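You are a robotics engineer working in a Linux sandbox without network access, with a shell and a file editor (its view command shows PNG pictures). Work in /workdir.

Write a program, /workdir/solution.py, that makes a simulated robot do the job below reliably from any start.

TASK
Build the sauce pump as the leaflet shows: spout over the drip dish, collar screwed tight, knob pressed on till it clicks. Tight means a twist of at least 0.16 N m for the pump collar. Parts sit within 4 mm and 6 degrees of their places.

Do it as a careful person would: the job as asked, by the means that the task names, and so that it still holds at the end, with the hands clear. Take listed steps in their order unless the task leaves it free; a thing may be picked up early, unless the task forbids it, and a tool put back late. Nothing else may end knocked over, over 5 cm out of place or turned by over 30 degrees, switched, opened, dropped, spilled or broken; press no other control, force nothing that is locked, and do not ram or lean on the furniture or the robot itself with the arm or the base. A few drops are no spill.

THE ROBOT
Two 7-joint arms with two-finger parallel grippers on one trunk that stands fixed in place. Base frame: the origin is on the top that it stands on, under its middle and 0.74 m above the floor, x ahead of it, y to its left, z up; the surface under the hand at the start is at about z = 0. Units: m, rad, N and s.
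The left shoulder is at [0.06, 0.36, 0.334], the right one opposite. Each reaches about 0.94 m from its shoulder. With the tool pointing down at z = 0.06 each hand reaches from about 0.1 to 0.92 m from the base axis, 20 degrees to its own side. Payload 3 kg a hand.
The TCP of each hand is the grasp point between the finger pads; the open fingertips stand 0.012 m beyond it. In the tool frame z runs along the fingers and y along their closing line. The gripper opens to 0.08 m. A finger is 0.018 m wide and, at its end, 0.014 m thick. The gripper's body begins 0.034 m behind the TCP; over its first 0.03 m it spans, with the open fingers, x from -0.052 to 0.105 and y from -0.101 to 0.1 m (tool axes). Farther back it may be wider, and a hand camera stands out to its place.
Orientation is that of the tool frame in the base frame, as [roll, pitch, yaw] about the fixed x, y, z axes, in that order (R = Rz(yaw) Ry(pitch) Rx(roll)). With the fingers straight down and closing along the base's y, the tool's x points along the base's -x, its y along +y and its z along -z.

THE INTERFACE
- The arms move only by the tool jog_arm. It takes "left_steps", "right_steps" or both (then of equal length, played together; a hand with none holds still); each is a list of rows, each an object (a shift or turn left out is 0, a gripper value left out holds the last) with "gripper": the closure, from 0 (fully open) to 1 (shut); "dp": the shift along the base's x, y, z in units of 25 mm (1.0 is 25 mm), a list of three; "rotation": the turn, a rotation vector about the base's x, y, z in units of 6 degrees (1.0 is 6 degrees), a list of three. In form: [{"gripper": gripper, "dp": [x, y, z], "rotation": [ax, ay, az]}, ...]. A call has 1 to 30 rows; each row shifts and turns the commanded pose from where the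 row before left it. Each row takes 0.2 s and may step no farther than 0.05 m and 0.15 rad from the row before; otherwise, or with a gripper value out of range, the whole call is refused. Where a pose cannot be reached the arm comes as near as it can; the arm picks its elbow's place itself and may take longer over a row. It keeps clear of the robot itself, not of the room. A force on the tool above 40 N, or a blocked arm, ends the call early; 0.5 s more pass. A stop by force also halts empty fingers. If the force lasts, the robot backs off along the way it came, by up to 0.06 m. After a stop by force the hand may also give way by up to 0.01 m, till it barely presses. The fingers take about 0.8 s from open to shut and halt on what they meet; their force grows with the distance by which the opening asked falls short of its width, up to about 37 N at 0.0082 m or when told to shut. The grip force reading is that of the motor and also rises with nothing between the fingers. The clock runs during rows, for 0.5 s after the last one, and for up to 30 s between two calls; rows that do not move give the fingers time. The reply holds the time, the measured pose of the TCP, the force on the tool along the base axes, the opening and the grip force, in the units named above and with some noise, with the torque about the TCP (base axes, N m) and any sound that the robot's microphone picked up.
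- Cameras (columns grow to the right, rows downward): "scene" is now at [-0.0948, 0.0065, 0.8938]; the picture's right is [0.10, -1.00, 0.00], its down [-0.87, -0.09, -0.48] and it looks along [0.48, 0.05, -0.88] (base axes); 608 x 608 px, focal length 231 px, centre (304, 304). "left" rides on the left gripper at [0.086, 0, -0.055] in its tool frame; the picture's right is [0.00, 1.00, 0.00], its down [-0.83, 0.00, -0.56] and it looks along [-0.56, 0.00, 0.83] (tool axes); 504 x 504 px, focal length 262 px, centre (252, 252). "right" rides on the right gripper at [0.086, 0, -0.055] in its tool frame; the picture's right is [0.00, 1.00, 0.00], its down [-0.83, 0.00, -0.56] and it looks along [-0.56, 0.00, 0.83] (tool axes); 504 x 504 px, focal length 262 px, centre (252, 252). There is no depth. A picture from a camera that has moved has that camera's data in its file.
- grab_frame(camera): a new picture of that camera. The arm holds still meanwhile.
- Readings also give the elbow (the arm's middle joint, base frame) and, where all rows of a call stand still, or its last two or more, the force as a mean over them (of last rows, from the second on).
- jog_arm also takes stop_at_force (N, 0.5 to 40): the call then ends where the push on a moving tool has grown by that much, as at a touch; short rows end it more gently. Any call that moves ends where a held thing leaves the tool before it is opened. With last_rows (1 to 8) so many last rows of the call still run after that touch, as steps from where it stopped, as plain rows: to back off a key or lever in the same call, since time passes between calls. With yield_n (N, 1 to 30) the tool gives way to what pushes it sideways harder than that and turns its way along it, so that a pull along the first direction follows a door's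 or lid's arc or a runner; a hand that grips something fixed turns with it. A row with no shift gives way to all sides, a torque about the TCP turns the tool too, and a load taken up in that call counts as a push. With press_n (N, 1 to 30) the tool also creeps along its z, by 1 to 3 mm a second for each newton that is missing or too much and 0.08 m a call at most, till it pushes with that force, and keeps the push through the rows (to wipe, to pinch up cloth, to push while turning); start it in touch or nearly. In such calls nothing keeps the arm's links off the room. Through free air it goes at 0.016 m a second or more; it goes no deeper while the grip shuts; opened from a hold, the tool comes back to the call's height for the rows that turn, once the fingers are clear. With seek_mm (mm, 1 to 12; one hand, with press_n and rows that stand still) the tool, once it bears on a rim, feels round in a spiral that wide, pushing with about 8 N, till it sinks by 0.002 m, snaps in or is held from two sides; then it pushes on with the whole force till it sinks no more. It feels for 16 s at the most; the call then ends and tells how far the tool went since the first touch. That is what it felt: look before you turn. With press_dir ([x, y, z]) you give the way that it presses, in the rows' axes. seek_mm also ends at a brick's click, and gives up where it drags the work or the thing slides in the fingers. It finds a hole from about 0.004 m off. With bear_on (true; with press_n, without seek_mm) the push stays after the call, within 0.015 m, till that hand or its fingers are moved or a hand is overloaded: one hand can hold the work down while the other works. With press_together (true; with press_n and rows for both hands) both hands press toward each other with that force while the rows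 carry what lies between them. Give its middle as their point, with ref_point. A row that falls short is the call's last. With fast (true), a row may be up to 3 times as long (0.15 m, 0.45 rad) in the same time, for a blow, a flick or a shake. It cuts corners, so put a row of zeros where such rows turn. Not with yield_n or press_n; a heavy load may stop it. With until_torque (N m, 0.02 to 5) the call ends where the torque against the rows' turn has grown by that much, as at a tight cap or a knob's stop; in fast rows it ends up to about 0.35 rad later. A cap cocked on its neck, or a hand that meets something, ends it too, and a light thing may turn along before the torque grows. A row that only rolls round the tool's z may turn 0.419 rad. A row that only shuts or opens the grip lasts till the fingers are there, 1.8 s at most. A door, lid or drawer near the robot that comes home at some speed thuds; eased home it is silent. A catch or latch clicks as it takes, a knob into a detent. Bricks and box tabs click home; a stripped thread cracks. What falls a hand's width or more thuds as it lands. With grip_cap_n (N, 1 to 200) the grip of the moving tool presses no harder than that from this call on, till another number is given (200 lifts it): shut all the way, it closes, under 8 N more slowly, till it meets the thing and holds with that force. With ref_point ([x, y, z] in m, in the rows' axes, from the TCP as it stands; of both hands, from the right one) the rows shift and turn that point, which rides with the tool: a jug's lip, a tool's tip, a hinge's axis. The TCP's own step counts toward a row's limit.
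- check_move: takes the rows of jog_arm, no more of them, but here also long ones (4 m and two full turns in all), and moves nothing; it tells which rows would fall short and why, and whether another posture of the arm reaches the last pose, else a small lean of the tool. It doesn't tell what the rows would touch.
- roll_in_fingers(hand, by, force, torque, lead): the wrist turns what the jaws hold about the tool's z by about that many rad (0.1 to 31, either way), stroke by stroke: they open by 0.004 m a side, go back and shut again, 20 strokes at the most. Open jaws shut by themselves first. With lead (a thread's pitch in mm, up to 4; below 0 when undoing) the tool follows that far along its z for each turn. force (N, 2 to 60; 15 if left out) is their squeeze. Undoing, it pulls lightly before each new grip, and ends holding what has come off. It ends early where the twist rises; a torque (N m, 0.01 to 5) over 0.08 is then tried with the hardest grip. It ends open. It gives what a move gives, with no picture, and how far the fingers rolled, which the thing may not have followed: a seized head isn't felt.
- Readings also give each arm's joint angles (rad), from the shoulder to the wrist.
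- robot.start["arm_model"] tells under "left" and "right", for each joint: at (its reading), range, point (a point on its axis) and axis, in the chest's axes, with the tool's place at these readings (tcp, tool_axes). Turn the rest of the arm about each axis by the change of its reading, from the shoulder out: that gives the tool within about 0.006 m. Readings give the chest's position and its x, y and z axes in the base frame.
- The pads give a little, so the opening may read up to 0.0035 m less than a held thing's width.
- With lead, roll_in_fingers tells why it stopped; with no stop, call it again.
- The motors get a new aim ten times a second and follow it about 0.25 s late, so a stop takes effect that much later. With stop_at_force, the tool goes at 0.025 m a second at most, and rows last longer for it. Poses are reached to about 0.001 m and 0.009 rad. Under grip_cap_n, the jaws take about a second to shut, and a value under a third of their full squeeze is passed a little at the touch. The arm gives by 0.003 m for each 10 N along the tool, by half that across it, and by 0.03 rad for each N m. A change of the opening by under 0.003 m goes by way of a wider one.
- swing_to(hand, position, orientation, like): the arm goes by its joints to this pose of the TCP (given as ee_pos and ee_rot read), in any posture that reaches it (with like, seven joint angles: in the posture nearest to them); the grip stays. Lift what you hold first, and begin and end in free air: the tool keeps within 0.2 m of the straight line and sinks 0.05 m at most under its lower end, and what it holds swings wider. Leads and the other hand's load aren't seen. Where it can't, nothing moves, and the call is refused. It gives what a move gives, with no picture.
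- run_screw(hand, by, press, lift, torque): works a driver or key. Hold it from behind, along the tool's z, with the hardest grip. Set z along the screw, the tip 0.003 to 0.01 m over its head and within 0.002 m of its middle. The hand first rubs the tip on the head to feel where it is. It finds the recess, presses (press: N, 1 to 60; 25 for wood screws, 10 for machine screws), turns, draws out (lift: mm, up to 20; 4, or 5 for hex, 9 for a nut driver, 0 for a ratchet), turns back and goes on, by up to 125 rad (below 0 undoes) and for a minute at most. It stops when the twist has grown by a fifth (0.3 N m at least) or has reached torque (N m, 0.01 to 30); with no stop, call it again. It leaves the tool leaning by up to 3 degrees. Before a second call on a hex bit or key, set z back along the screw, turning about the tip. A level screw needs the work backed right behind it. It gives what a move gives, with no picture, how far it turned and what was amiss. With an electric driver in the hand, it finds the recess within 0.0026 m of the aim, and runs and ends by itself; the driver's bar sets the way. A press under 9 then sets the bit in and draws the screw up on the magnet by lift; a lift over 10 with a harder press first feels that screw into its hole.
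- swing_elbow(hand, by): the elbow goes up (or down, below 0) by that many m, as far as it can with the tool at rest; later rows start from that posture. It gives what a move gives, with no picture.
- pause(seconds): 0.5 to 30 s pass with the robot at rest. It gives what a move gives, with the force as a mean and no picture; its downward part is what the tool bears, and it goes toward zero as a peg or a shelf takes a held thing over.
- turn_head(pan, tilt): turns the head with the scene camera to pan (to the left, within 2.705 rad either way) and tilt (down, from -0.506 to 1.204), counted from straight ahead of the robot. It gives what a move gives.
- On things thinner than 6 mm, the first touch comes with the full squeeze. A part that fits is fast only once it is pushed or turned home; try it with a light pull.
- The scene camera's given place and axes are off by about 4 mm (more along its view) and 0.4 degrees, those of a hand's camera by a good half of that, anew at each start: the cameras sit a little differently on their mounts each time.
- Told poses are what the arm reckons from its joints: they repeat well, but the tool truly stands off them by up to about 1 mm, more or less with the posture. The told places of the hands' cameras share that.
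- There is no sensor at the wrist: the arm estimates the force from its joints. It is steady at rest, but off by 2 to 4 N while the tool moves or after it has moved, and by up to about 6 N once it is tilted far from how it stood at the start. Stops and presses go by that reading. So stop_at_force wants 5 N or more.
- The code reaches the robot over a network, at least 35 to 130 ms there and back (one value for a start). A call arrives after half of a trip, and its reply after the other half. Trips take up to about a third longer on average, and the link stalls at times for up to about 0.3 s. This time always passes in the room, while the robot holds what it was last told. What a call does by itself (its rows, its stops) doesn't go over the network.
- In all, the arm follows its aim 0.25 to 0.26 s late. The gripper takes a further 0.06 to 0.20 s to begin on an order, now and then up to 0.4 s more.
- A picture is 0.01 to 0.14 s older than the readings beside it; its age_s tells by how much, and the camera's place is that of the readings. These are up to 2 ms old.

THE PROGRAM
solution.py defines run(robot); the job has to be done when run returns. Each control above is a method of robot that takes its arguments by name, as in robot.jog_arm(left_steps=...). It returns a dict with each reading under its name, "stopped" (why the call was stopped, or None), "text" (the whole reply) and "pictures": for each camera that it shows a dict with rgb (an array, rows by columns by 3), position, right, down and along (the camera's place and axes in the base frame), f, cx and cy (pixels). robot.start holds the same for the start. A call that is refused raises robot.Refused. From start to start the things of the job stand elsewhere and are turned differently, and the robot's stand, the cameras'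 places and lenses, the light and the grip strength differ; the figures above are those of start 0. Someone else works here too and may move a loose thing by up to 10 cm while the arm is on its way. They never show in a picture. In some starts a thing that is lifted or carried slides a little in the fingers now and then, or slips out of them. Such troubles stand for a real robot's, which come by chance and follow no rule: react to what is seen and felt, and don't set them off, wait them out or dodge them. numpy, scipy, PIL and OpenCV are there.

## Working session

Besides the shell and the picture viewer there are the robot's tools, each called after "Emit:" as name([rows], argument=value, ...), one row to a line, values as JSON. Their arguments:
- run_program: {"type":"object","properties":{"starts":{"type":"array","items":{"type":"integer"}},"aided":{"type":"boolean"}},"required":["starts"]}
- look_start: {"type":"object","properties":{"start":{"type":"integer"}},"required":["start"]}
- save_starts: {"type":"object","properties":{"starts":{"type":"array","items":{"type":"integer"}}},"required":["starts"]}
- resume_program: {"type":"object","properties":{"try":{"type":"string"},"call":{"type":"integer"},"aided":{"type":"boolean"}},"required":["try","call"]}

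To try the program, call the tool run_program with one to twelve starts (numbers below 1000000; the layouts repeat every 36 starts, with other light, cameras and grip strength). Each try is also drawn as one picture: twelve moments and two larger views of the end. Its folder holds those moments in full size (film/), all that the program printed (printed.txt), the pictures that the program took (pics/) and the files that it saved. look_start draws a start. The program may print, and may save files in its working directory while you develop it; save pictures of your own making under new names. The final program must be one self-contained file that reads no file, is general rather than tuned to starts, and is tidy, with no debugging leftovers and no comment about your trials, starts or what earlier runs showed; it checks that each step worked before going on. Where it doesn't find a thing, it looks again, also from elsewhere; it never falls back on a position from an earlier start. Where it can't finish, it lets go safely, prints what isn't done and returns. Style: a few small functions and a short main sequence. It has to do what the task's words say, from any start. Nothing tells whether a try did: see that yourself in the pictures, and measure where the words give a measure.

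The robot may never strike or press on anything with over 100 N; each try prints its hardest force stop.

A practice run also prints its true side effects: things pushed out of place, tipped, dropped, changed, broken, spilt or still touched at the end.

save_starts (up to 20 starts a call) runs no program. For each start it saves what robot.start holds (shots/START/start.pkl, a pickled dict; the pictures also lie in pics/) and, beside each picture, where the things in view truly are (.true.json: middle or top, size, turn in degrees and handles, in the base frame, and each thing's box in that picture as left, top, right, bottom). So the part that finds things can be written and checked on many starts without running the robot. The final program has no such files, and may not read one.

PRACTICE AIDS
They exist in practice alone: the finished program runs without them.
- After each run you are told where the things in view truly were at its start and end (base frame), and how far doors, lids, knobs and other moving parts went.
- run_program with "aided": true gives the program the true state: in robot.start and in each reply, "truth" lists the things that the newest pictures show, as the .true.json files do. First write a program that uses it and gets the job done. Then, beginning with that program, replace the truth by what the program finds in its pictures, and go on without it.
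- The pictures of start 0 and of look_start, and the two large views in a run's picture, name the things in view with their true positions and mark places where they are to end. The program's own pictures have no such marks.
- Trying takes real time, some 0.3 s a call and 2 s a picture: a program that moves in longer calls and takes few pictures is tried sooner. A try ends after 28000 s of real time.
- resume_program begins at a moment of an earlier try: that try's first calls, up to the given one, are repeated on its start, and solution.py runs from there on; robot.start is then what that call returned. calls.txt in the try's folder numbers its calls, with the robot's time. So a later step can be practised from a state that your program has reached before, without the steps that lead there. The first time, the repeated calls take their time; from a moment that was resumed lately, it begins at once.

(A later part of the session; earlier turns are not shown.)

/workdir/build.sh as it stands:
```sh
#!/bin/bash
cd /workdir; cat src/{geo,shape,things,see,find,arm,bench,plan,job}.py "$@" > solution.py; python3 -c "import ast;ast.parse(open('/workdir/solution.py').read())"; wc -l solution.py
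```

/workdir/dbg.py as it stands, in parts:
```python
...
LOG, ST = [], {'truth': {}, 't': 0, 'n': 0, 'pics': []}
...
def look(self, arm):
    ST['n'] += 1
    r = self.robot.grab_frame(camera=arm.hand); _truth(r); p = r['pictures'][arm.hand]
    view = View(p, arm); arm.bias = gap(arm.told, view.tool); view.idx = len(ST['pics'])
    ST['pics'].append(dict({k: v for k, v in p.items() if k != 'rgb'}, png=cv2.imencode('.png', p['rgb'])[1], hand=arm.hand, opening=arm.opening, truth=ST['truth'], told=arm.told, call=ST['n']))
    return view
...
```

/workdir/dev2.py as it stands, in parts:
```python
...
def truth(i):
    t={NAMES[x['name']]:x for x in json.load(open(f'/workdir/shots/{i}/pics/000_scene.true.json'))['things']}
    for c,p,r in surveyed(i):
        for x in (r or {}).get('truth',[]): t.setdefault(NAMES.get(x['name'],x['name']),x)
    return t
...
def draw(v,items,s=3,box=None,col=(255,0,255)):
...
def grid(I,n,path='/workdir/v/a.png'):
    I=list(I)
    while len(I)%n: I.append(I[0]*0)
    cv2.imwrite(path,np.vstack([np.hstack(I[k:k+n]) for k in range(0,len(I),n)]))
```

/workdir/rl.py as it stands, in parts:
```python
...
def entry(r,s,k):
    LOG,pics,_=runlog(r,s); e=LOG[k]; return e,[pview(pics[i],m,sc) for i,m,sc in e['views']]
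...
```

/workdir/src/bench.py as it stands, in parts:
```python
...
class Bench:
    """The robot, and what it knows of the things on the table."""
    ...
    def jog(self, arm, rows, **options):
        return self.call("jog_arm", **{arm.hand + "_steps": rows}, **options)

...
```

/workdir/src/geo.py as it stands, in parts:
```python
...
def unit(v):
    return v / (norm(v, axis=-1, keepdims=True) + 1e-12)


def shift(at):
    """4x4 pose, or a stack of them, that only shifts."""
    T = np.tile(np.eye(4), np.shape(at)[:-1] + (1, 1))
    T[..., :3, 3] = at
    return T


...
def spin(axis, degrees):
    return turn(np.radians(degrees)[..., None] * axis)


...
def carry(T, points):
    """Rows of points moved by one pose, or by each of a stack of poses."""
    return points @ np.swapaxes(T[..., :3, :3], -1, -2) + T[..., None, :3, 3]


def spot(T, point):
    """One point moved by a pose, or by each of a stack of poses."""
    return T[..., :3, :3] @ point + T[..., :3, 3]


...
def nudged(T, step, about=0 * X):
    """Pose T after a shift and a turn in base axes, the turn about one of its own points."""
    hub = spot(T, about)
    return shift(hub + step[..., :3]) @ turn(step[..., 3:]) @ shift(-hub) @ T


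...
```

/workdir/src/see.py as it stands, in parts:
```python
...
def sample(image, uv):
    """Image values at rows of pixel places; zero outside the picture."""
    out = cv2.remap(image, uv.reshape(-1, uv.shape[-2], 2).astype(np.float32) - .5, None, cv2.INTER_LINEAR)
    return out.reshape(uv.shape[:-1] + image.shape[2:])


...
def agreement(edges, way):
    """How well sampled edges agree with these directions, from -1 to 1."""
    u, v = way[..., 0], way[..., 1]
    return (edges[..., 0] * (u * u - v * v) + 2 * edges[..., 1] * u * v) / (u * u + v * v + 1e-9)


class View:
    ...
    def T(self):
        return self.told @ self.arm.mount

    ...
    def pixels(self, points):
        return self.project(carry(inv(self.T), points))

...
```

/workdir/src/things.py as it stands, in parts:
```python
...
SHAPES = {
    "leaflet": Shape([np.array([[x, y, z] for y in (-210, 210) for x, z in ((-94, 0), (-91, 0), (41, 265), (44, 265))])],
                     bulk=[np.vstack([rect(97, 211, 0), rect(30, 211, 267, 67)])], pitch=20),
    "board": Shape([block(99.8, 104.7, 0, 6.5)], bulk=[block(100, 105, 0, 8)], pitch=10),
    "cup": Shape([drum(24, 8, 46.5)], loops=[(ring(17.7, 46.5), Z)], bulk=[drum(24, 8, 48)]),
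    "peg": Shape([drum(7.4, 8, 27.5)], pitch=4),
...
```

View /workdir/v/a.png

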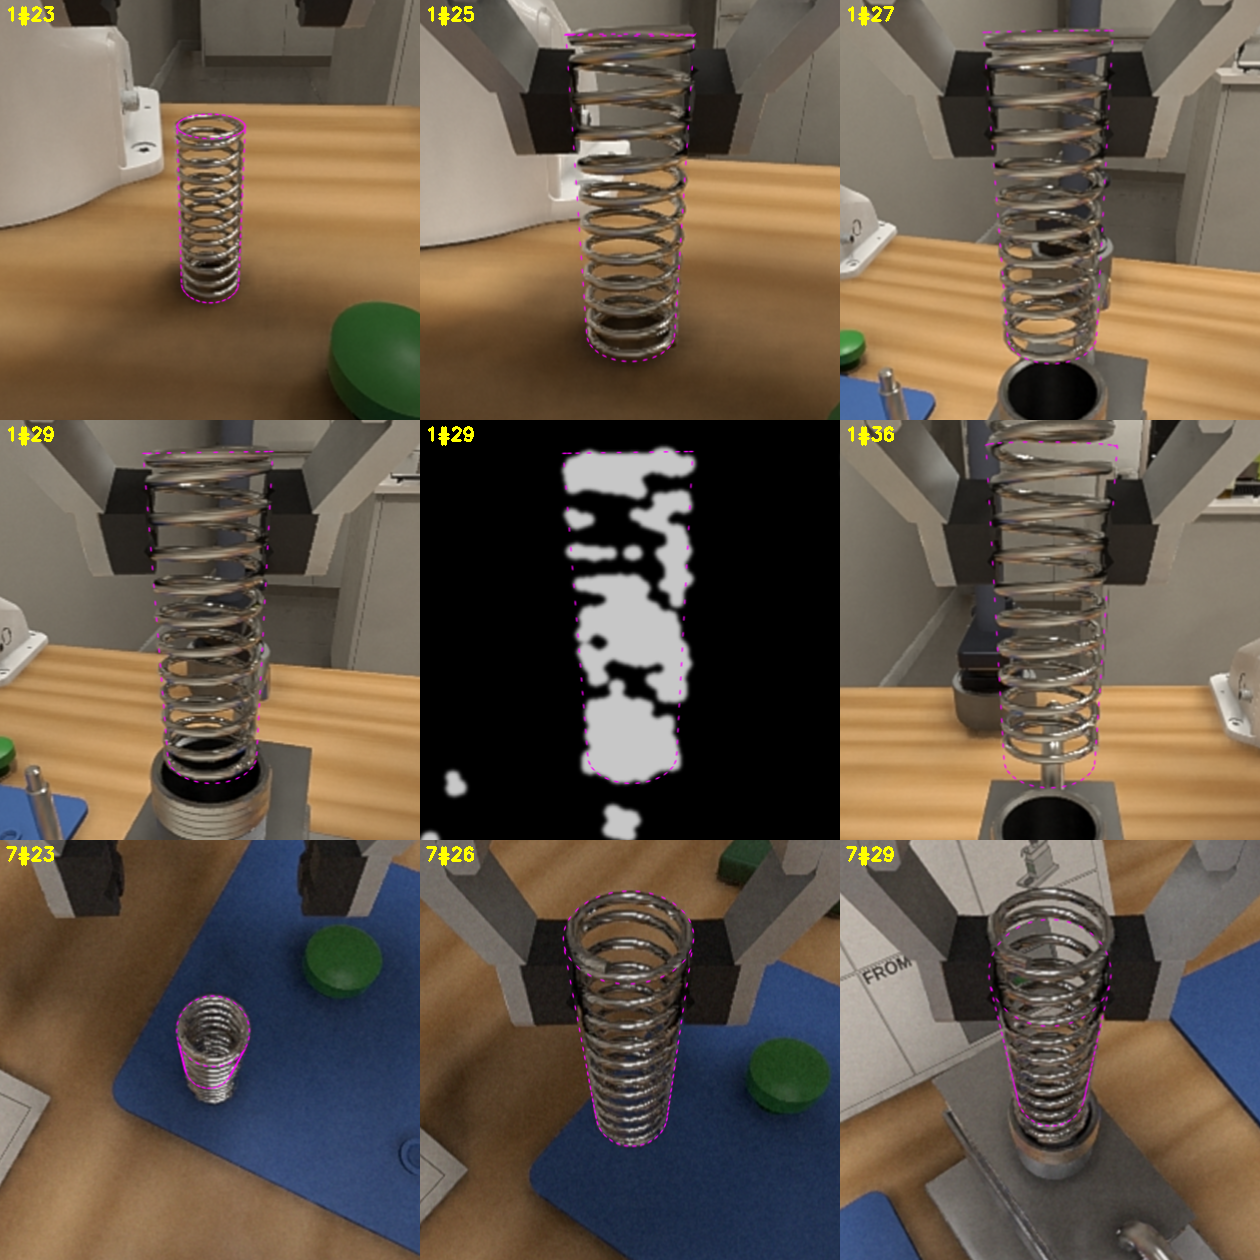

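```bash
cd /workdir; ls runs/016_start7 runs/019_start7; sed -n 246,254p runs/019_start7/calls.txt | cut -c1-300; cat runs/015_start7/printed.txt | head -30 | cut -c1-200
cat > exp.py <<'EOF'

def run(robot):
    print(list(robot.start.keys()))
    try:
        st = pickle.load(open('/workdir/runs/019_start7/log.pkl','rb'))[2]; print('file ok', len(st))
    except Exception as e: print('nofile', e)
    b = Bench(robot); a = b.arms[1]
    def show(r):
        print('   q7', round(a.q[6],2), 'Tq', np.round(r['right_ft_torque'],3), 'F', np.round(r['right_ft_force'],1))
    def tr():
        b.look(a); print({n:(x['centre'],x['yaw'],x['tilt']) for n,x in ST['truth'].items() if n in ('collar','body','jar')})
    tr()
    for k in range(14):
        r = b.jog(a, [{"rotation": (a.told[:3, 2] * np.degrees(.16) / 6).tolist()}]*2); show(r)
        if k%3==2: tr()
    tr()
EOF
./build.sh dbg.py exp.py
```

```text
runs/016_start7:
calls.txt
film
film.png
log.pkl
pics
printed.txt
solution.py

runs/019_start7:
calls.txt
film
film.png
log.pkl
pics
printed.txt
solution.py
246 415.1 s jog_arm
247 416.8 s jog_arm
248 418.6 s jog_arm
249 419.8 s jog_arm
250 420.6 s jog_arm
251 422.0 s jog_arm
252 428.2 s jog_arm
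253 429.7 s jog_arm
254 433.1 s jog_arm
above right [0.342  0.0879 0.1871] F [ 0.8 -0.3  1.3] M [-0.02  0.22  0.12] w 0.0578 [ 0.7705  0.0584  0.2401  2.2477 -0.0187  0.8373 -2.154 ]
touch right [0.3419 0.0881 0.18  ] F [1.  1.  1.1] M [-0.15  0.2   0.14] w 0.0578 stopped in row 7 (right hand): the force on the tool changed by as much as was asked; the commanded pose now lies on t
back right [0.342  0.0877 0.1812] F [0.8 0.6 0.1] M [-0.04  0.26 -0.03] w 0.0578 
    pre collar [0.341, 0.088, 0.171] -88.0 0 [0.162, 0.18]
roll right [0.3409 0.0876 0.1812] F [0.9 0.2 0.3] M [ 0.01  0.11 -0.01] w 0.0684 None
t: 210.2 | left_ee_pos: [0.4325, 0.3601, 0.6441] | left_ee_rot: [-3.142, 0.243, -3.14] | left_ft_force: [1.3, -0.8, 0.3] | left_mean force: [1.21, -1.03, 0.0] | left_ft_torque: [0.12, 0.1, 0.02] | lef
[ 0.836  0.166  0.173  2.288 -0.044  0.691  1.007]
    roll collar [0.341, 0.084, 0.17] 94.0 0 [0.161, 0.179]
    roll body [0.32, 0.083, 0.097] -88.0 0 [0.027, 0.167]
    roll stand [0.313, 0.085, 0.05] -88.0 0 [0.0, 0.1]
roll right [0.3421 0.0868 0.1811] F [1.1 0.3 0. ] M [-0.22  0.13  0.02] w 0.0695 None
t: 228.0 | left_ee_pos: [0.4326, 0.36, 0.6441] | left_ee_rot: [-3.142, 0.243, -3.14] | left_ft_force: [0.3, -1.6, -0.6] | left_mean force: [0.31, -1.68, -0.78] | left_ft_torque: [0.2, -0.06, 0.05] | l
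[ 0.785  0.166  0.222  2.293 -0.066  0.684  1.023]
    roll collar [0.342, 0.086, 0.168] -85.0 0 [0.159, 0.177]
    roll body [0.321, 0.087, 0.097] -90.0 0 [0.027, 0.167]
    roll stand [0.313, 0.085, 0.05] -88.0 0 [0.0, 0.1]
roll right [0.3424 0.0867 0.181 ] F [-0.5  0.6  1.3] M [-0.16 -0.02 -0.05] w 0.0684 None
t: 245.8 | left_ee_pos: [0.4326, 0.36, 0.6441] | left_ee_rot: [-3.142, 0.243, -3.14] | left_ft_force: [0.4, -1.3, -0.7] | left_mean force: [0.33, -1.14, -0.75] | left_ft_torque: [0.16, -0.07, 0.06] | 
[ 0.747  0.169  0.26   2.29  -0.082  0.688  1.04 ]
    roll collar [0.342, 0.086, 0.167] 95.0 0 [0.158, 0.176]
    roll body [0.321, 0.086, 0.097] -90.0 0 [0.027, 0.167]
    roll stand [0.313, 0.085, 0.05] -88.0 0 [0.0, 0.1]
roll right [0.342  0.0865 0.181 ] F [-0.5  1.  -0.6] M [-0.08 -0.02 -0.07] w 0.0684 None
t: 263.5 | left_ee_pos: [0.4326, 0.36, 0.6441] | left_ee_rot: [-3.142, 0.243, -3.14] | left_ft_force: [0.9, -1.2, 0.0] | left_mean force: [0.6, -1.12, 0.06] | left_ft_torque: [0.21, 0.06, 0.01] | left
[ 0.719  0.171  0.29   2.288 -0.091  0.693  1.044]
    roll collar [0.342, 0.086, 0.166] -84.0 0 [0.157, 0.175]
    roll body [0.321, 0.086, 0.097] -91.0 0 [0.027, 0.167]
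    roll stand [0.313, 0.085, 0.05] -88.0 0 [0.0, 0.1]
roll right [0.3416 0.0865 0.181 ] F [-0.3  1.  -0.5] M [-0.19  0.   -0.01] w 0.068 None
t: 281.3 | left_ee_pos: [0.4326, 0.36, 0.6441] | left_ee_rot: [-3.142, 0.243, -3.14] | left_ft_force: [-0.1, 0.4, 0.0] | left_mean force: [-0.11, 0.19, 0.0] | left_ft_torque: [0.0, -0.11, -0.03] | lef
1381 solution.py
```

Emit:
resume_program(try="019_start7", call=247, aided=true)

```text
start 7: the program ran to its end; ended at 432 s after 20 calls; force stops 0; side effects: pump collar is still touched; pump plunger is still touched; picture: runs/020_start7/film.png
truly, at the start (base frame, m): pump stand middle [0.313, 0.085, 0.05], turned -88.0 degrees; sauce jar middle [0.409, 0.386, 0.066], turned 88.0 degrees; pump body middle [0.311, 0.24, 0.078], turned -90.0 degrees; valve ball middle [0.399, -0.032, 0.008], turned -126.0 degrees; pump spring middle [0.411, -0.126, 0.046], turned 99.0 degrees; pump plunger middle [0.181, -0.273, 0.052], turned 146.0 degrees; pump collar middle [0.137, -0.205, 0.009], turned -14.0 degrees; pump knob middle [0.37, -0.204, 0.023], turned -59.0 degrees; pump leaflet middle [0.592, 0.115, 0.133], turned -93.0 degrees; pump jar board middle [0.332, 0.29, 0.024], turned -90.0 degrees; pump parts board middle [0.351, -0.195, 0.014], turned -95.0 degrees; press base middle [0.432, -0.49, 0.051], turned -90.0 degrees
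truly, at the end (base frame, m): pump stand middle [0.313, 0.085, 0.05], turned -88.0 degrees; sauce jar middle [0.342, 0.085, 0.073], turned 91.0 degrees; pump body middle [0.32, 0.085, 0.097], turned -89.0 degrees; valve ball middle [0.341, 0.085, 0.038], turned 130.0 degrees; pump plunger middle [0.341, 0.084, 0.162], turned 107.0 degrees; pump collar middle [0.341, 0.085, 0.169], turned -104.0 degrees; pump knob middle [0.37, -0.204, 0.023], turned -59.0 degrees; pump leaflet middle [0.592, 0.115, 0.133], turned -93.0 degrees; pump jar board middle [0.332, 0.29, 0.024], turned -90.0 degrees; pump parts board middle [0.351, -0.195, 0.014], turned -95.0 degrees
-2.82 Tq [-0.07  0.2  -0.03] F [0.  0.2 1.2]
[  3  419.0]     R jog_arm 2 [0 0 0]   -> [341.5  84.6 180.1] w45.2 F [ 0.   0.5 -0.9]  
   q7 -2.51 Tq [-0.04  0.12  0.02] F [ 0.   0.5 -0.9]
[  4  419.9]     R jog_arm 2 [0 0 0]   -> [341.4  84.6 180.2] w45.2 F [ 1.1  2.4 -0.9]  
   q7 -2.2 Tq [0.04 0.15 0.03] F [ 1.1  2.4 -0.9]
{'jar': ([0.341, 0.085, 0.073], 91.0, 0), 'body': ([0.32, 0.085, 0.097], -89.0, 0), 'collar': ([0.341, 0.085, 0.17], 98.0, 0)}
[  6  421.0]     R jog_arm 2 [0 0 0]   -> [341.   85.1 180. ] w45.2 F [1.5 2.8 0.1]  
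   q7 -1.89 Tq [ 0.    0.28 -0.01] F [1.5 2.8 0.1]
[  7  422.0]     R jog_arm 2 [0 0 0]   -> [341.1  84.9 180.1] w45.2 F [1.  2.5 0.1]  
   q7 -1.59 Tq [-0.02  0.14  0.08] F [1.  2.5 0.1]
[  8  423.1]     R jog_arm 2 [0 0 0]   -> [341.   84.8 180.2] w45.2 F [0.7 1.6 0.1]  
   q7 -1.27 Tq [-0.28  0.28  0.07] F [0.7 1.6 0.1]
{'jar': ([0.341, 0.085, 0.073], 92.0, 0), 'body': ([0.32, 0.084, 0.097], -89.0, 0), 'collar': ([0.341, 0.084, 0.17], 43.0, 0)}
[ 10  424.3]     R jog_arm 2 [0 0 0]   -> [341.7  85.1 180.4] w45.2 F [ 1.4  2.  -0.5]  
   q7 -0.96 Tq [-0.12  0.17  0.09] F [ 1.4  2.  -0.5]
[ 11  425.2]     R jog_arm 2 [0 0 0]   -> [341.8  85.3 180.3] w45.2 F [ 0.3 -0.1 -0.3]  
   q7 -0.65 Tq [-0.08  0.16  0.01] F [ 0.3 -0.1 -0.3]
[ 12  426.2]     R jog_arm 2 [0 0 0]   -> [341.9  85.1 180.3] w45.2 F [ 0.6  3.1 -0.4]  
   q7 -0.34 Tq [-0.15  0.11  0.  ] F [ 0.6  3.1 -0.4]
{'jar': ([0.341, 0.085, 0.073], 92.0, 0), 'body': ([0.32, 0.084, 0.097], -89.0, 0), 'collar': ([0.341, 0.084, 0.17], -12.0, 0)}
[ 14  427.4]     R jog_arm 2 [0 0 0]   -> [342.1  85.7 180.5] w45.2 F [0.5 2.9 0.1]  
   q7 -0.02 Tq [-0.03  0.06  0.11] F [0.5 2.9 0.1]
[ 15  428.3]     R jog_arm 2 [0 0 0]   -> [342.2  85.5 180.4] w45.2 F [ 1.2  2.1 -0.1]  
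   q7 0.29 Tq [-0.13  0.19  0.13] F [ 1.2  2.1 -0.1]
[ 16  429.3]     R jog_arm 2 [0 0 0]   -> [342.3  85.3 180.5] w45.2 F [1.1 2.8 0.6]  
   q7 0.6 Tq [-0.01  0.14  0.09] F [1.1 2.8 0.6]
{'jar': ([0.341, 0.085, 0.073], 92.0, 0), 'body': ([0.32, 0.084, 0.097], -89.0, 0), 'collar': ([0.341, 0.084, 0.169], -67.0, 0)}
[ 18  430.4]     R jog_arm 2 [0 0 0]   -> [342.5  85.2 180.1] w45.2 F [ 0.2  1.6 -0.6]  
   q7 0.92 Tq [0.1  0.02 0.03] F [ 0.2  1.6 -0.6]
[ 19  431.4]     R jog_arm 2 [0 0 0]   -> [342.3  84.9 180.2] w45.2 F [ 3.4  4.7 -0.2]  
   q7 1.23 Tq [0.09 0.24 0.22] F [ 3.4  4.7 -0.2]
{'jar': ([0.342, 0.085, 0.073], 91.0, 0), 'body': ([0.32, 0.085, 0.097], -89.0, 0), 'collar': ([0.341, 0.085, 0.169], -104.0, 0)}
```

```bash
cd /workdir; tail -32 runs/016_start7/solution.py | cut -c1-220; grep -v "^t:" runs/016_start7/printed.txt | tail -50 | cut -c1-200; tail -22 runs/017_start7/solution.py | cut -c1-220;  grep -v "^t:" runs/017_start7/printed.txt | head -30 | cut -c1-200; cat runs/020_start7/printed.txt | head -3 | cut -c1-700
```

```text
    b.grip(a,0,force); say('shut',a); shot(b,a,name+' shut',[name])
    del b.things[name]; a.load=load
    b.glide(a,shift(Z*lift)@a.T); say('lifted',a)
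    b.travel(a,q2[0]); say('hover',a,gap(a.T,path[0])); shot(b,a,name+' hover',[name]); print('    want',spot(a.T@load[1],SHAPES[name].middle))
    return a,g,path
def lower(b,a,T,f=8):
    st=b.glide(a,T,stop_at_force=f); say('down',a,st); print('    part z',(a.T@a.load[1])[2,3])
def free(b,a,name,width,z=None):
    P=a.T@a.load[1]; b.grip(a,min(.08,width/1000+.01)); a.load=None; say('open',a,a.hand)
    b.glide(a,a.T@shift(-.07*Z)); tr=shot(b,a,name+' done',[name,'stand','body','jar'] if name=='body' else [name])
    if name in tr: P[2,3]=tr[name]['foot_top_z'][0]
    b.things[name]=P if z is None else b.things['stand']@shift(Z*z)
def begin(robot,done={}):
    if 'arm_model' not in robot.start: robot.start.update(pickle.loads(MODEL))
    b=Bench(robot); b.things={n:shift(p)@spin(Z,y) for n,(p,y) in W7.items()}
    for n,z in done.items(): b.things[n]=b.things['stand']@shift(Z*z)
    return b
def run(robot):
    b=begin(robot,dict(jar=.015,body=.027,ball=.03,spring=.035,plunger=.11,collar=.154))
    L,a=b.arms
    b.grip(a,.054)
    b.jog(a,[dict(rotation=[0,0,3.9])]*8); say('back',a,a.q)
    b.grip(a,0); say('shut',a)
    for i in range(9):
        r=b.jog(a,[dict(rotation=[0,0,-1.0])]*5,until_torque=.25); say('turn',a,(r['stopped'] or '')[:150]+str(round(a.q[6],3)))
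        if i%2 or r['stopped']: shot(b,a,'roll',['collar','body','stand'])
        if r['stopped']: break
    print([l for l in r['text'].split('\n') if not l.startswith(('left','right','chest','head'))])
    for i in range(3):
        r=b.jog(a,[dict(rotation=[0,0,-.5])]*6,until_torque=.25); say('again',a,(r['stopped'] or '')[:50]+str(round(a.q[6],3)))
        shot(b,a,'roll',['collar','body','stand'])
        print([l for l in r['text'].split('\n') if not l.startswith(('left','right','chest','head'))])
back right [0.3415 0.0866 0.1814] F [0.8 1.5 0.4] M [-0.24  0.17 -0.05] w 0.054 [ 0.311  0.208  0.693  2.293 -0.188  0.689 -2.161]
shut right [0.3414 0.0865 0.1812] F [ 0.2 -0.1  0.5] M [-0.16  0.11 -0.04] w 0.0448 
turn right [0.3414 0.0865 0.1811] F [ 1.6  1.1 -0.3] M [-0.22  0.24 -0.02] w 0.0448 stopped in row 3 (right hand): the torque grew by the amount asked; the commanded pose is now the measured one-1.936
    roll collar [0.342, 0.086, 0.163] -96.0 0 [0.154, 0.172]
    roll body [0.321, 0.086, 0.097] -89.0 0 [0.027, 0.167]
    roll stand [0.313, 0.085, 0.05] -88.0 0 [0.0, 0.1]
['t: 305.3', 'stopped in row 3 (right hand): the torque grew by the amount asked; the commanded pose is now the measured one']
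again right [0.3413 0.0867 0.1811] F [-0.8  0.7 -0.1] M [-0.08  0.06 -0.04] w 0.0448 stopped in row 3 (right hand): the torque grew by -1.883
    roll collar [0.342, 0.086, 0.163] -99.0 0 [0.154, 0.172]
    roll body [0.321, 0.086, 0.097] -89.0 0 [0.027, 0.167]
    roll stand [0.313, 0.085, 0.05] -88.0 0 [0.0, 0.1]
['t: 306.5', 'stopped in row 3 (right hand): the torque grew by the amount asked; the commanded pose is now the measured one']
again right [0.3414 0.0865 0.1811] F [ 0.1 -0.5  0.3] M [-0.01  0.01 -0.04] w 0.0448 stopped in row 3 (right hand): the torque grew by -1.805
    roll collar [0.342, 0.086, 0.163] -103.0 0 [0.154, 0.172]
    roll body [0.321, 0.086, 0.097] -90.0 0 [0.027, 0.167]
    roll stand [0.313, 0.085, 0.05] -88.0 0 [0.0, 0.1]
['t: 307.8', 'stopped in row 3 (right hand): the torque grew by the amount asked; the commanded pose is now the measured one']
again right [0.3416 0.0865 0.1811] F [-0.5 -1.2  0.5] M [0.09 0.07 0.05] w 0.0448 stopped in row 3 (right hand): the torque grew by -1.766
    roll collar [0.343, 0.086, 0.163] -104.0 0 [0.154, 0.172]
    roll body [0.322, 0.086, 0.097] -90.0 0 [0.027, 0.167]
    roll stand [0.313, 0.085, 0.05] -88.0 0 [0.0, 0.1]
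['t: 308.9', 'stopped in row 3 (right hand): the torque grew by the amount asked; the commanded pose is now the measured one']
    if name in tr: P[2,3]=tr[name]['foot_top_z'][0]
    b.things[name]=P if z is None else b.things['stand']@shift(Z*z)
def begin(robot,done={}):
    if 'arm_model' not in robot.start: robot.start.update(pickle.loads(MODEL))
    b=Bench(robot); b.things={n:shift(p)@spin(Z,y) for n,(p,y) in W7.items()}
    for n,z in done.items(): b.things[n]=b.things['stand']@shift(Z*z)
    return b
def run(robot):
    b=begin(robot,dict(jar=.015,body=.027,ball=.03,spring=.035,plunger=.11,collar=.154))
    L,a=b.arms
    b.grip(a,.054)
    for tq in (.1,.18,.25):
        b.jog(a,[dict(rotation=[0,0,3])]*2); m=a.torque[2]
        r=b.jog(a,[dict(rotation=[0,0,-1.0])]*5,until_torque=tq); print('air',tq,m,a.torque[2],(r['stopped'] or '')[:40])
    b.jog(a,[dict(rotation=[0,0,3.9])]*6)
    for i in range(3): b.jog(a,[dict(rotation=[0,0,-.4])]); print('air step',a.torque[2],a.q[6])
    b.grip(a,0); say('shut',a)
    for i in range(22):
        r=b.jog(a,[dict(rotation=[0,0,-.4])]); print(i,'Mz',a.torque[2],'yaw',round(float(np.degrees(np.arctan2(a.T[1,0],a.T[0,0]))),1),a.opening,[l for l in r['text'].split('\n') if not l.startswith(('left','right','che
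        if i%3==0 or abs(a.torque[2])>.9:
            tr=shot(b,a,'roll'); print('      ',[(n,tr[n]['yaw']) for n in ('collar','body','stand')])
        if abs(a.torque[2])>.9: break
air 0.1 -0.05 -0.02 
air 0.18 -0.08 -0.09 
air 0.25 -0.04 0.0 
air step -0.12 -1.63
air step 0.0 -1.587
air step 0.02 -1.548
shut right [0.3412 0.0863 0.1806] F [1.4 2.3 0.2] M [-0.33  0.39 -0.06] w 0.0445 
0 Mz -0.04 yaw -29.4 0.0445 []
       [('collar', -84.0), ('body', -90.0), ('stand', -88.0)]
1 Mz 0.11 yaw -31.8 0.0445 []
2 Mz 0.22 yaw -34.1 0.0445 []
3 Mz 0.21 yaw -36.3 0.0445 []
       [('collar', -91.0), ('body', -91.0), ('stand', -88.0)]
4 Mz 0.32 yaw -38.9 0.0445 []
5 Mz 0.33 yaw -41.2 0.0445 []
6 Mz 0.31 yaw -43.6 0.0445 []
       [('collar', -98.0), ('body', -91.0), ('stand', -88.0)]
7 Mz 0.2 yaw -45.9 0.0445 []
8 Mz 0.2 yaw -48.3 0.0445 []
9 Mz 0.37 yaw -50.5 0.0445 []
       [('collar', -105.0), ('body', -91.0), ('stand', -88.0)]
10 Mz 0.24 yaw -53.2 0.0445 []
11 Mz 0.13 yaw -55.5 0.0441 []
12 Mz 0.14 yaw -57.8 0.0437 []
       [('collar', -105.0), ('body', -91.0), ('stand', -88.0)]
13 Mz 0.51 yaw -60.1 0.0437 []
14 Mz 0.7 yaw -62.0 0.0437 []
15 Mz 0.72 yaw -64.4 0.0441 []
       [('collar', -105.0), ('body', -91.0), ('stand', -88.0)]
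16 Mz 0.69 yaw -66.7 0.0445 []
['stopped', 'text', 't', 'left_ee_pos', 'left_ee_rot', 'left_ft_force', 'left_mean force', 'left_ft_torque', 'left_grip_width', 'left_grasp_force', 'left_joint angles', 'left_elbow', 'right_ee_pos', 'right_ee_rot', 'right_ft_force', 'right_mean force', 'right_ft_torque', 'right_grip_width', 'right_grasp_force', 'right_joint angles', 'right_elbow', "right joints allow a turn about the tool's z of", 'chest position', 'chest axes', 'head pan, tilt', 'truth', 'pictures', 'arm_model']
file ok 7
{'jar': ([0.341, 0.085, 0.073], 92.0, 0), 'body': ([0.32, 0.084, 0.097], -88.0, 0), 'collar': ([0.341, 0.085, 0.171], 153.0, 0)}
```

```bash
cd /workdir; rm -f v/a.png; python3 - <<'EOF'
exec(open('rl.py').read().split("if __name__")[0])
I=[]
for s,k in((1,25),(1,36),(7,26)):
    e,V=entry('019',s,k); im=draw(V[-1],[],4,(spot(e['P'],SHAPES['spring'].middle),1000)); I.append(im[:,290:710]); print(V[-1].truth['spring'])
grid(I,3)
EOF
```

```text
{'name': 'pump spring', 'centre': [0.158, -0.228, 0.038], 'size': [0.026, 0.026, 0.075], 'yaw': 80.0, 'tilt': 0, 'foot_top_z': [0.0, 0.075]}
{'name': 'pump spring', 'centre': [0.361, 0.063, 0.234], 'size': [0.026, 0.026, 0.075], 'yaw': 74.0, 'tilt': 5, 'foot_top_z': [0.195, 0.273]}
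{'name': 'pump spring', 'centre': [0.411, -0.126, 0.106], 'size': [0.026, 0.026, 0.075], 'yaw': 99.0, 'tilt': 0, 'foot_top_z': [0.068, 0.143]}
```

View /workdir/v/a.png

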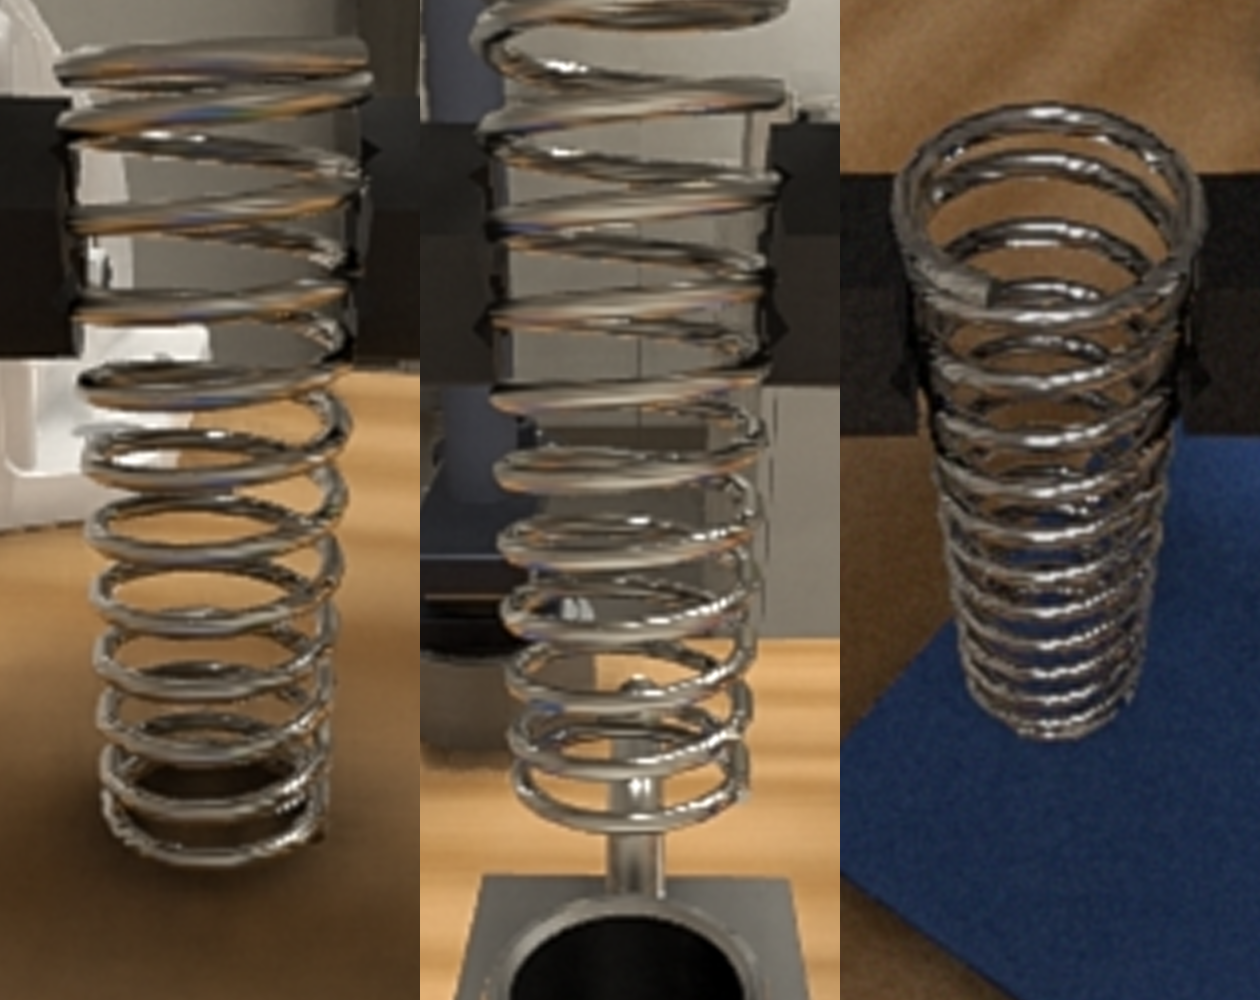

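```bash
cd /workdir; ls runs/019_start7/pics | grep -c png; ls runs/019_start7/pics | head -8; ls -la --time-style=full-iso runs/019_start7 runs/019_start1 | cut -c30-; cat > hx.py <<'EOF'
exec(open('rl.py').read().split("if __name__")[0])
from scipy.optimize import minimize
def coil(R,r,N,e,z0,z1,ph=0,n=16):
    t=np.linspace(0,N,int(N*n)+1); a=2*np.pi*t+ph
    z=np.interp(t,[0,e[0],N-e[0],N],[z0,z0+e[1],z1-e[1],z1])
    P=np.stack([R*np.cos(a),R*np.sin(a),z],1)/1000
    return (P[1:]+P[:-1])/2/np.cos(np.pi/n)**np.array([1,1,0]),unit(np.diff(P,axis=0))
def sc(v,T,C,D,r,ret=False):
    C=carry(T,C); D=D@T[:3,:3].T; side=unit(np.cross(D,C-v.T[:3,3])); P=np.vstack([C+r*side/1000,C-r*side/1000]); D=np.vstack([D,D])
    uv=v.pixels(P); w=v.pixels(P+1e-4*D)-uv
    if ret: return uv
    return agreement(sample(v.edges,uv[None])[0],w).mean()
if __name__=='__main__' and sys.argv[0].endswith('hx.py'):
    I=[]
    for s,k in((1,25),(1,26),(7,26)):
        e,V=entry('019',s,k); v=V[-1]; t=v.truth['spring']; T0=shift(np.array(t['centre'])-.0375*Z)@spin(Z,t['yaw'])
        best=[]
        for N in (11,11.5,12,12.5,13):
          for ph in np.arange(0,6.28,.52):
            def f(x): 
                C,D=coil(11.8+x[0],0,N,(1,3.5+x[1]*2),1,74,ph+x[2]*.3); return -sc(v,nudged(T0,np.r_[x[3:6]*.001,x[6:8]*.01,0],.0375*Z),C,D,1+x[8]*.3)
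            r=minimize(f,np.zeros(9),method='Powell',options=dict(maxfev=500,xtol=.05)); best.append((r.fun,N,ph,r.x))
        best.sort(key=lambda b:b[0])
        for b in best[:4]: print(s,k,round(b[0],3),b[1],round(np.degrees(b[2]+b[3][2]*.3)),b[3].round(2))
        _,N,ph,x=best[0]; C,D=coil(11.8+x[0],0,N,(1,3.5+x[1]*2),1,74,ph+x[2]*.3,40); uv=sc(v,nudged(T0,np.r_[x[3:6]*.001,x[6:8]*.01,0],.0375*Z),C,D,1+x[8]*.3,True)
        im=cv2.resize(v.rgb[...,::-1],None,fx=4,fy=4,interpolation=cv2.INTER_CUBIC)
        for p in uv*4-.5: cv2.circle(im,tuple(map(int,p)),1,(255,0,255),-1)
        I.append(cv2.getRectSubPix(im,(420,1000),tuple(map(float,uv.mean(0)*4)))[::-1,::-1])
    grid(I,3)
EOF
rm -f v/a.png; time python3 hx.py
```

```text
90
000_left.json
000_left.png
000_right.json
000_right.png
000_scene.json
000_scene.png
007_left.json
007_left.png


 4096 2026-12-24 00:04:08.620028609 +0000 .
 4096 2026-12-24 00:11:09.592048734 +0000 ..
 7522 1970-01-01 00:00:00.000000000 +0000 calls.txt
 4096 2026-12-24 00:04:08.492028603 +0000 film
68956 1970-01-01 00:00:00.000000000 +0000 film.png
98909 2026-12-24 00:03:35.252027014 +0000 log.pkl
 4096 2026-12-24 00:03:32.473174316 +0000 pics
51974 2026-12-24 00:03:35.236027013 +0000 printed.txt
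68010 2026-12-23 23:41:17.773786332 +0000 solution.py



 4096 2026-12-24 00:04:28.836029575 +0000 .
 4096 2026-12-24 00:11:09.592048734 +0000 ..
 8550 1970-01-01 00:00:00.000000000 +0000 calls.txt
 4096 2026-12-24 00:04:28.672029567 +0000 film
04485 1970-01-01 00:00:00.000000000 +0000 film.png
09679 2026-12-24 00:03:54.936027955 +0000 log.pkl
12288 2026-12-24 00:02:52.857675555 +0000 pics
55808 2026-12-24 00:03:54.912027953 +0000 printed.txt
68010 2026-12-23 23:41:17.695750266 +0000 solution.py
1 25 -0.466 11 183 [-0.66  1.09  1.99 -0.89  1.89 -0.1   0.05  0.46  0.23]
1 25 -0.458 12.5 250 [-0.88 -1.09  0.69  0.53  2.38  0.07 -0.64  0.09  0.12]
1 25 -0.456 12.5 251 [-0.68 -1.32 -0.99 -0.38  2.17 -0.31 -0.64  0.11  0.21]
1 25 -0.455 12 36 [-0.21 -0.83 -1.39 -2.17  1.22  0.05  0.75 -0.06  0.19]
1 26 -0.501 11 134 [-0.31  1.05 -0.86 -1.55  1.29 -0.3  -0.49 -0.16  0.38]
1 26 -0.494 11.5 67 [-0.3   0.17  0.46 -1.44  1.27  0.16 -0.2   0.06  0.32]
1 26 -0.479 12 314 [-0.46 -0.54  6.15 -1.06  1.29 -0.09  0.29  0.15  0.2 ]
1 26 -0.479 11.5 90 [ 0.02 -0.23  0.06 -3.9   0.76 -0.32 -0.57 -0.51  0.29]
7 26 -0.343 12.5 34 [ 0.84  0.2   1.96 -0.52  0.66  0.17  1.14 -1.1  -3.33]
7 26 -0.334 11 54 [ 0.54  1.5   3.12  0.2   0.19  0.14 -0.15  0.34 -1.49]
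7 26 -0.325 12 306 [-0.15 -0.1   0.49  0.12  0.08 -0.02  1.04  0.15 -0.54]
7 26 -0.32 12 327 [-0.24 -0.53 -0.02  0.34 -0.19 -0.23  0.26 -0.6  -0.3 ]
real	0m18.216s
user	0m18.076s
sys	0m0.104s
```

View /workdir/v/a.png

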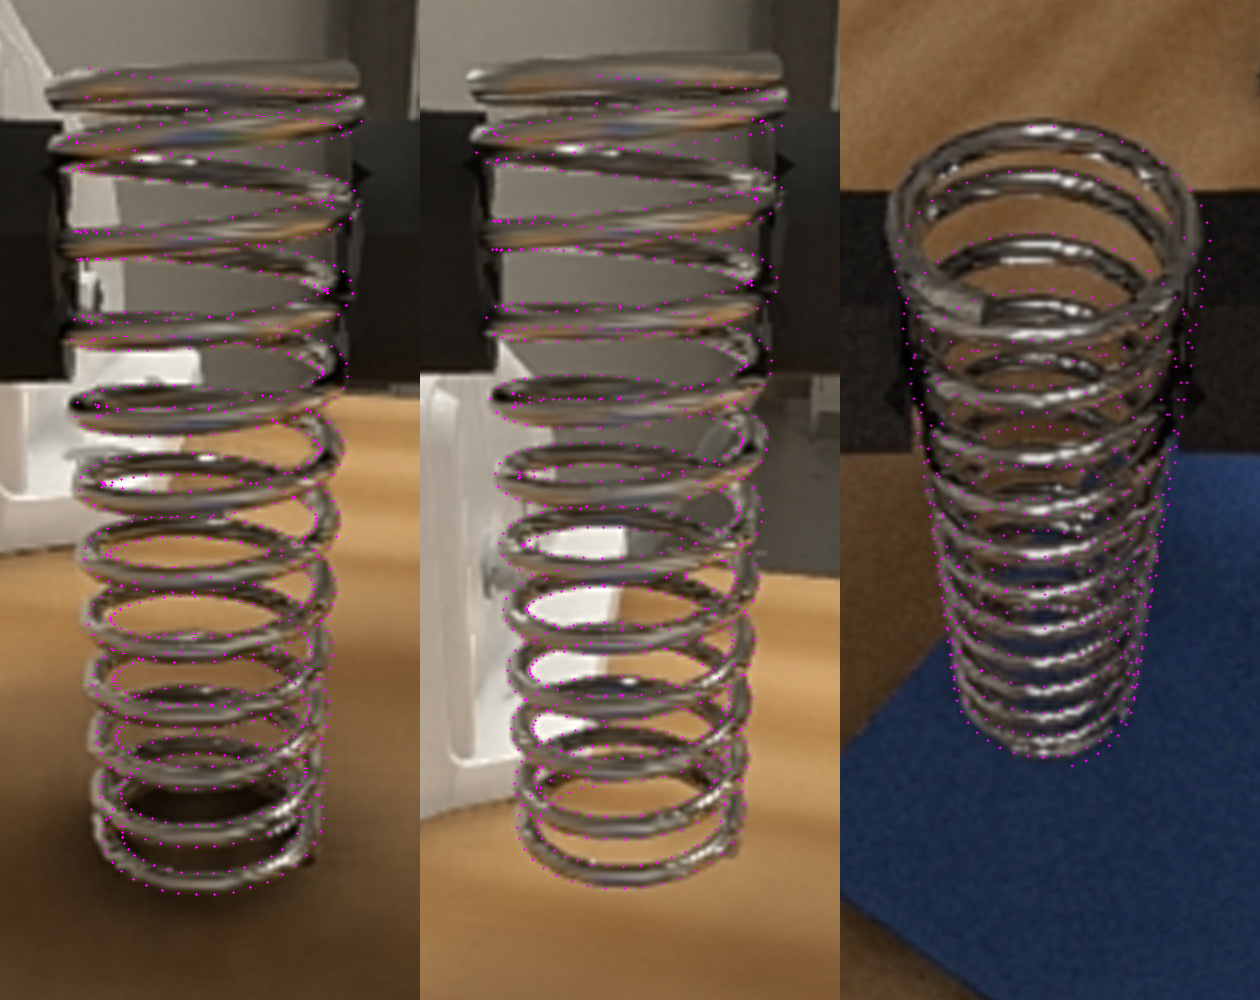

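```bash
cd /workdir; rm -f v/a.png; python3 - <<'EOF'
exec(open('rl.py').read().split("if __name__")[0])
I=[]
for s,k,off in((1,25,(-.5,1.3,0)),(7,26,(0,.3,0))):
    e,V=entry('019',s,k); v=V[-1]; t=v.truth['spring']; T0=shift(np.array(t['centre'])-.0375*Z+np.array(off)/1000-(.0005*Z))@spin(Z,t['yaw'])
    eye=spot(inv(T0),v.T[:3,3]); print(np.degrees(np.arctan2(eye[1],eye[0])),eye)
    z,a=np.mgrid[80:-5:-.1,0:360:.6]; P=np.stack([11.8*np.cos(np.radians(a)),11.8*np.sin(np.radians(a)),z],-1)/1000
    im=sample(v.rgb[...,::-1].astype(np.float32),v.pixels(carry(T0,P))).clip(0,255).astype(np.uint8).copy()
    for zz in range(0,80,5): cv2.line(im,(0,800-zz*10),(12,800-zz*10),(0,255,0)); cv2.putText(im,str(zz),(14,805-zz*10),0,.4,(0,255,0))
    for aa in range(0,360,45): cv2.putText(im,'|'+str(aa),(int(aa/.6),845),0,.4,(0,255,0))
    I.append(im)
grid(I,2)
EOF
```

```text
-64.62585759695547 [ 0.0408 -0.0859  0.0711]
22.20389641437475 [0.0683 0.0279 0.1299]
```

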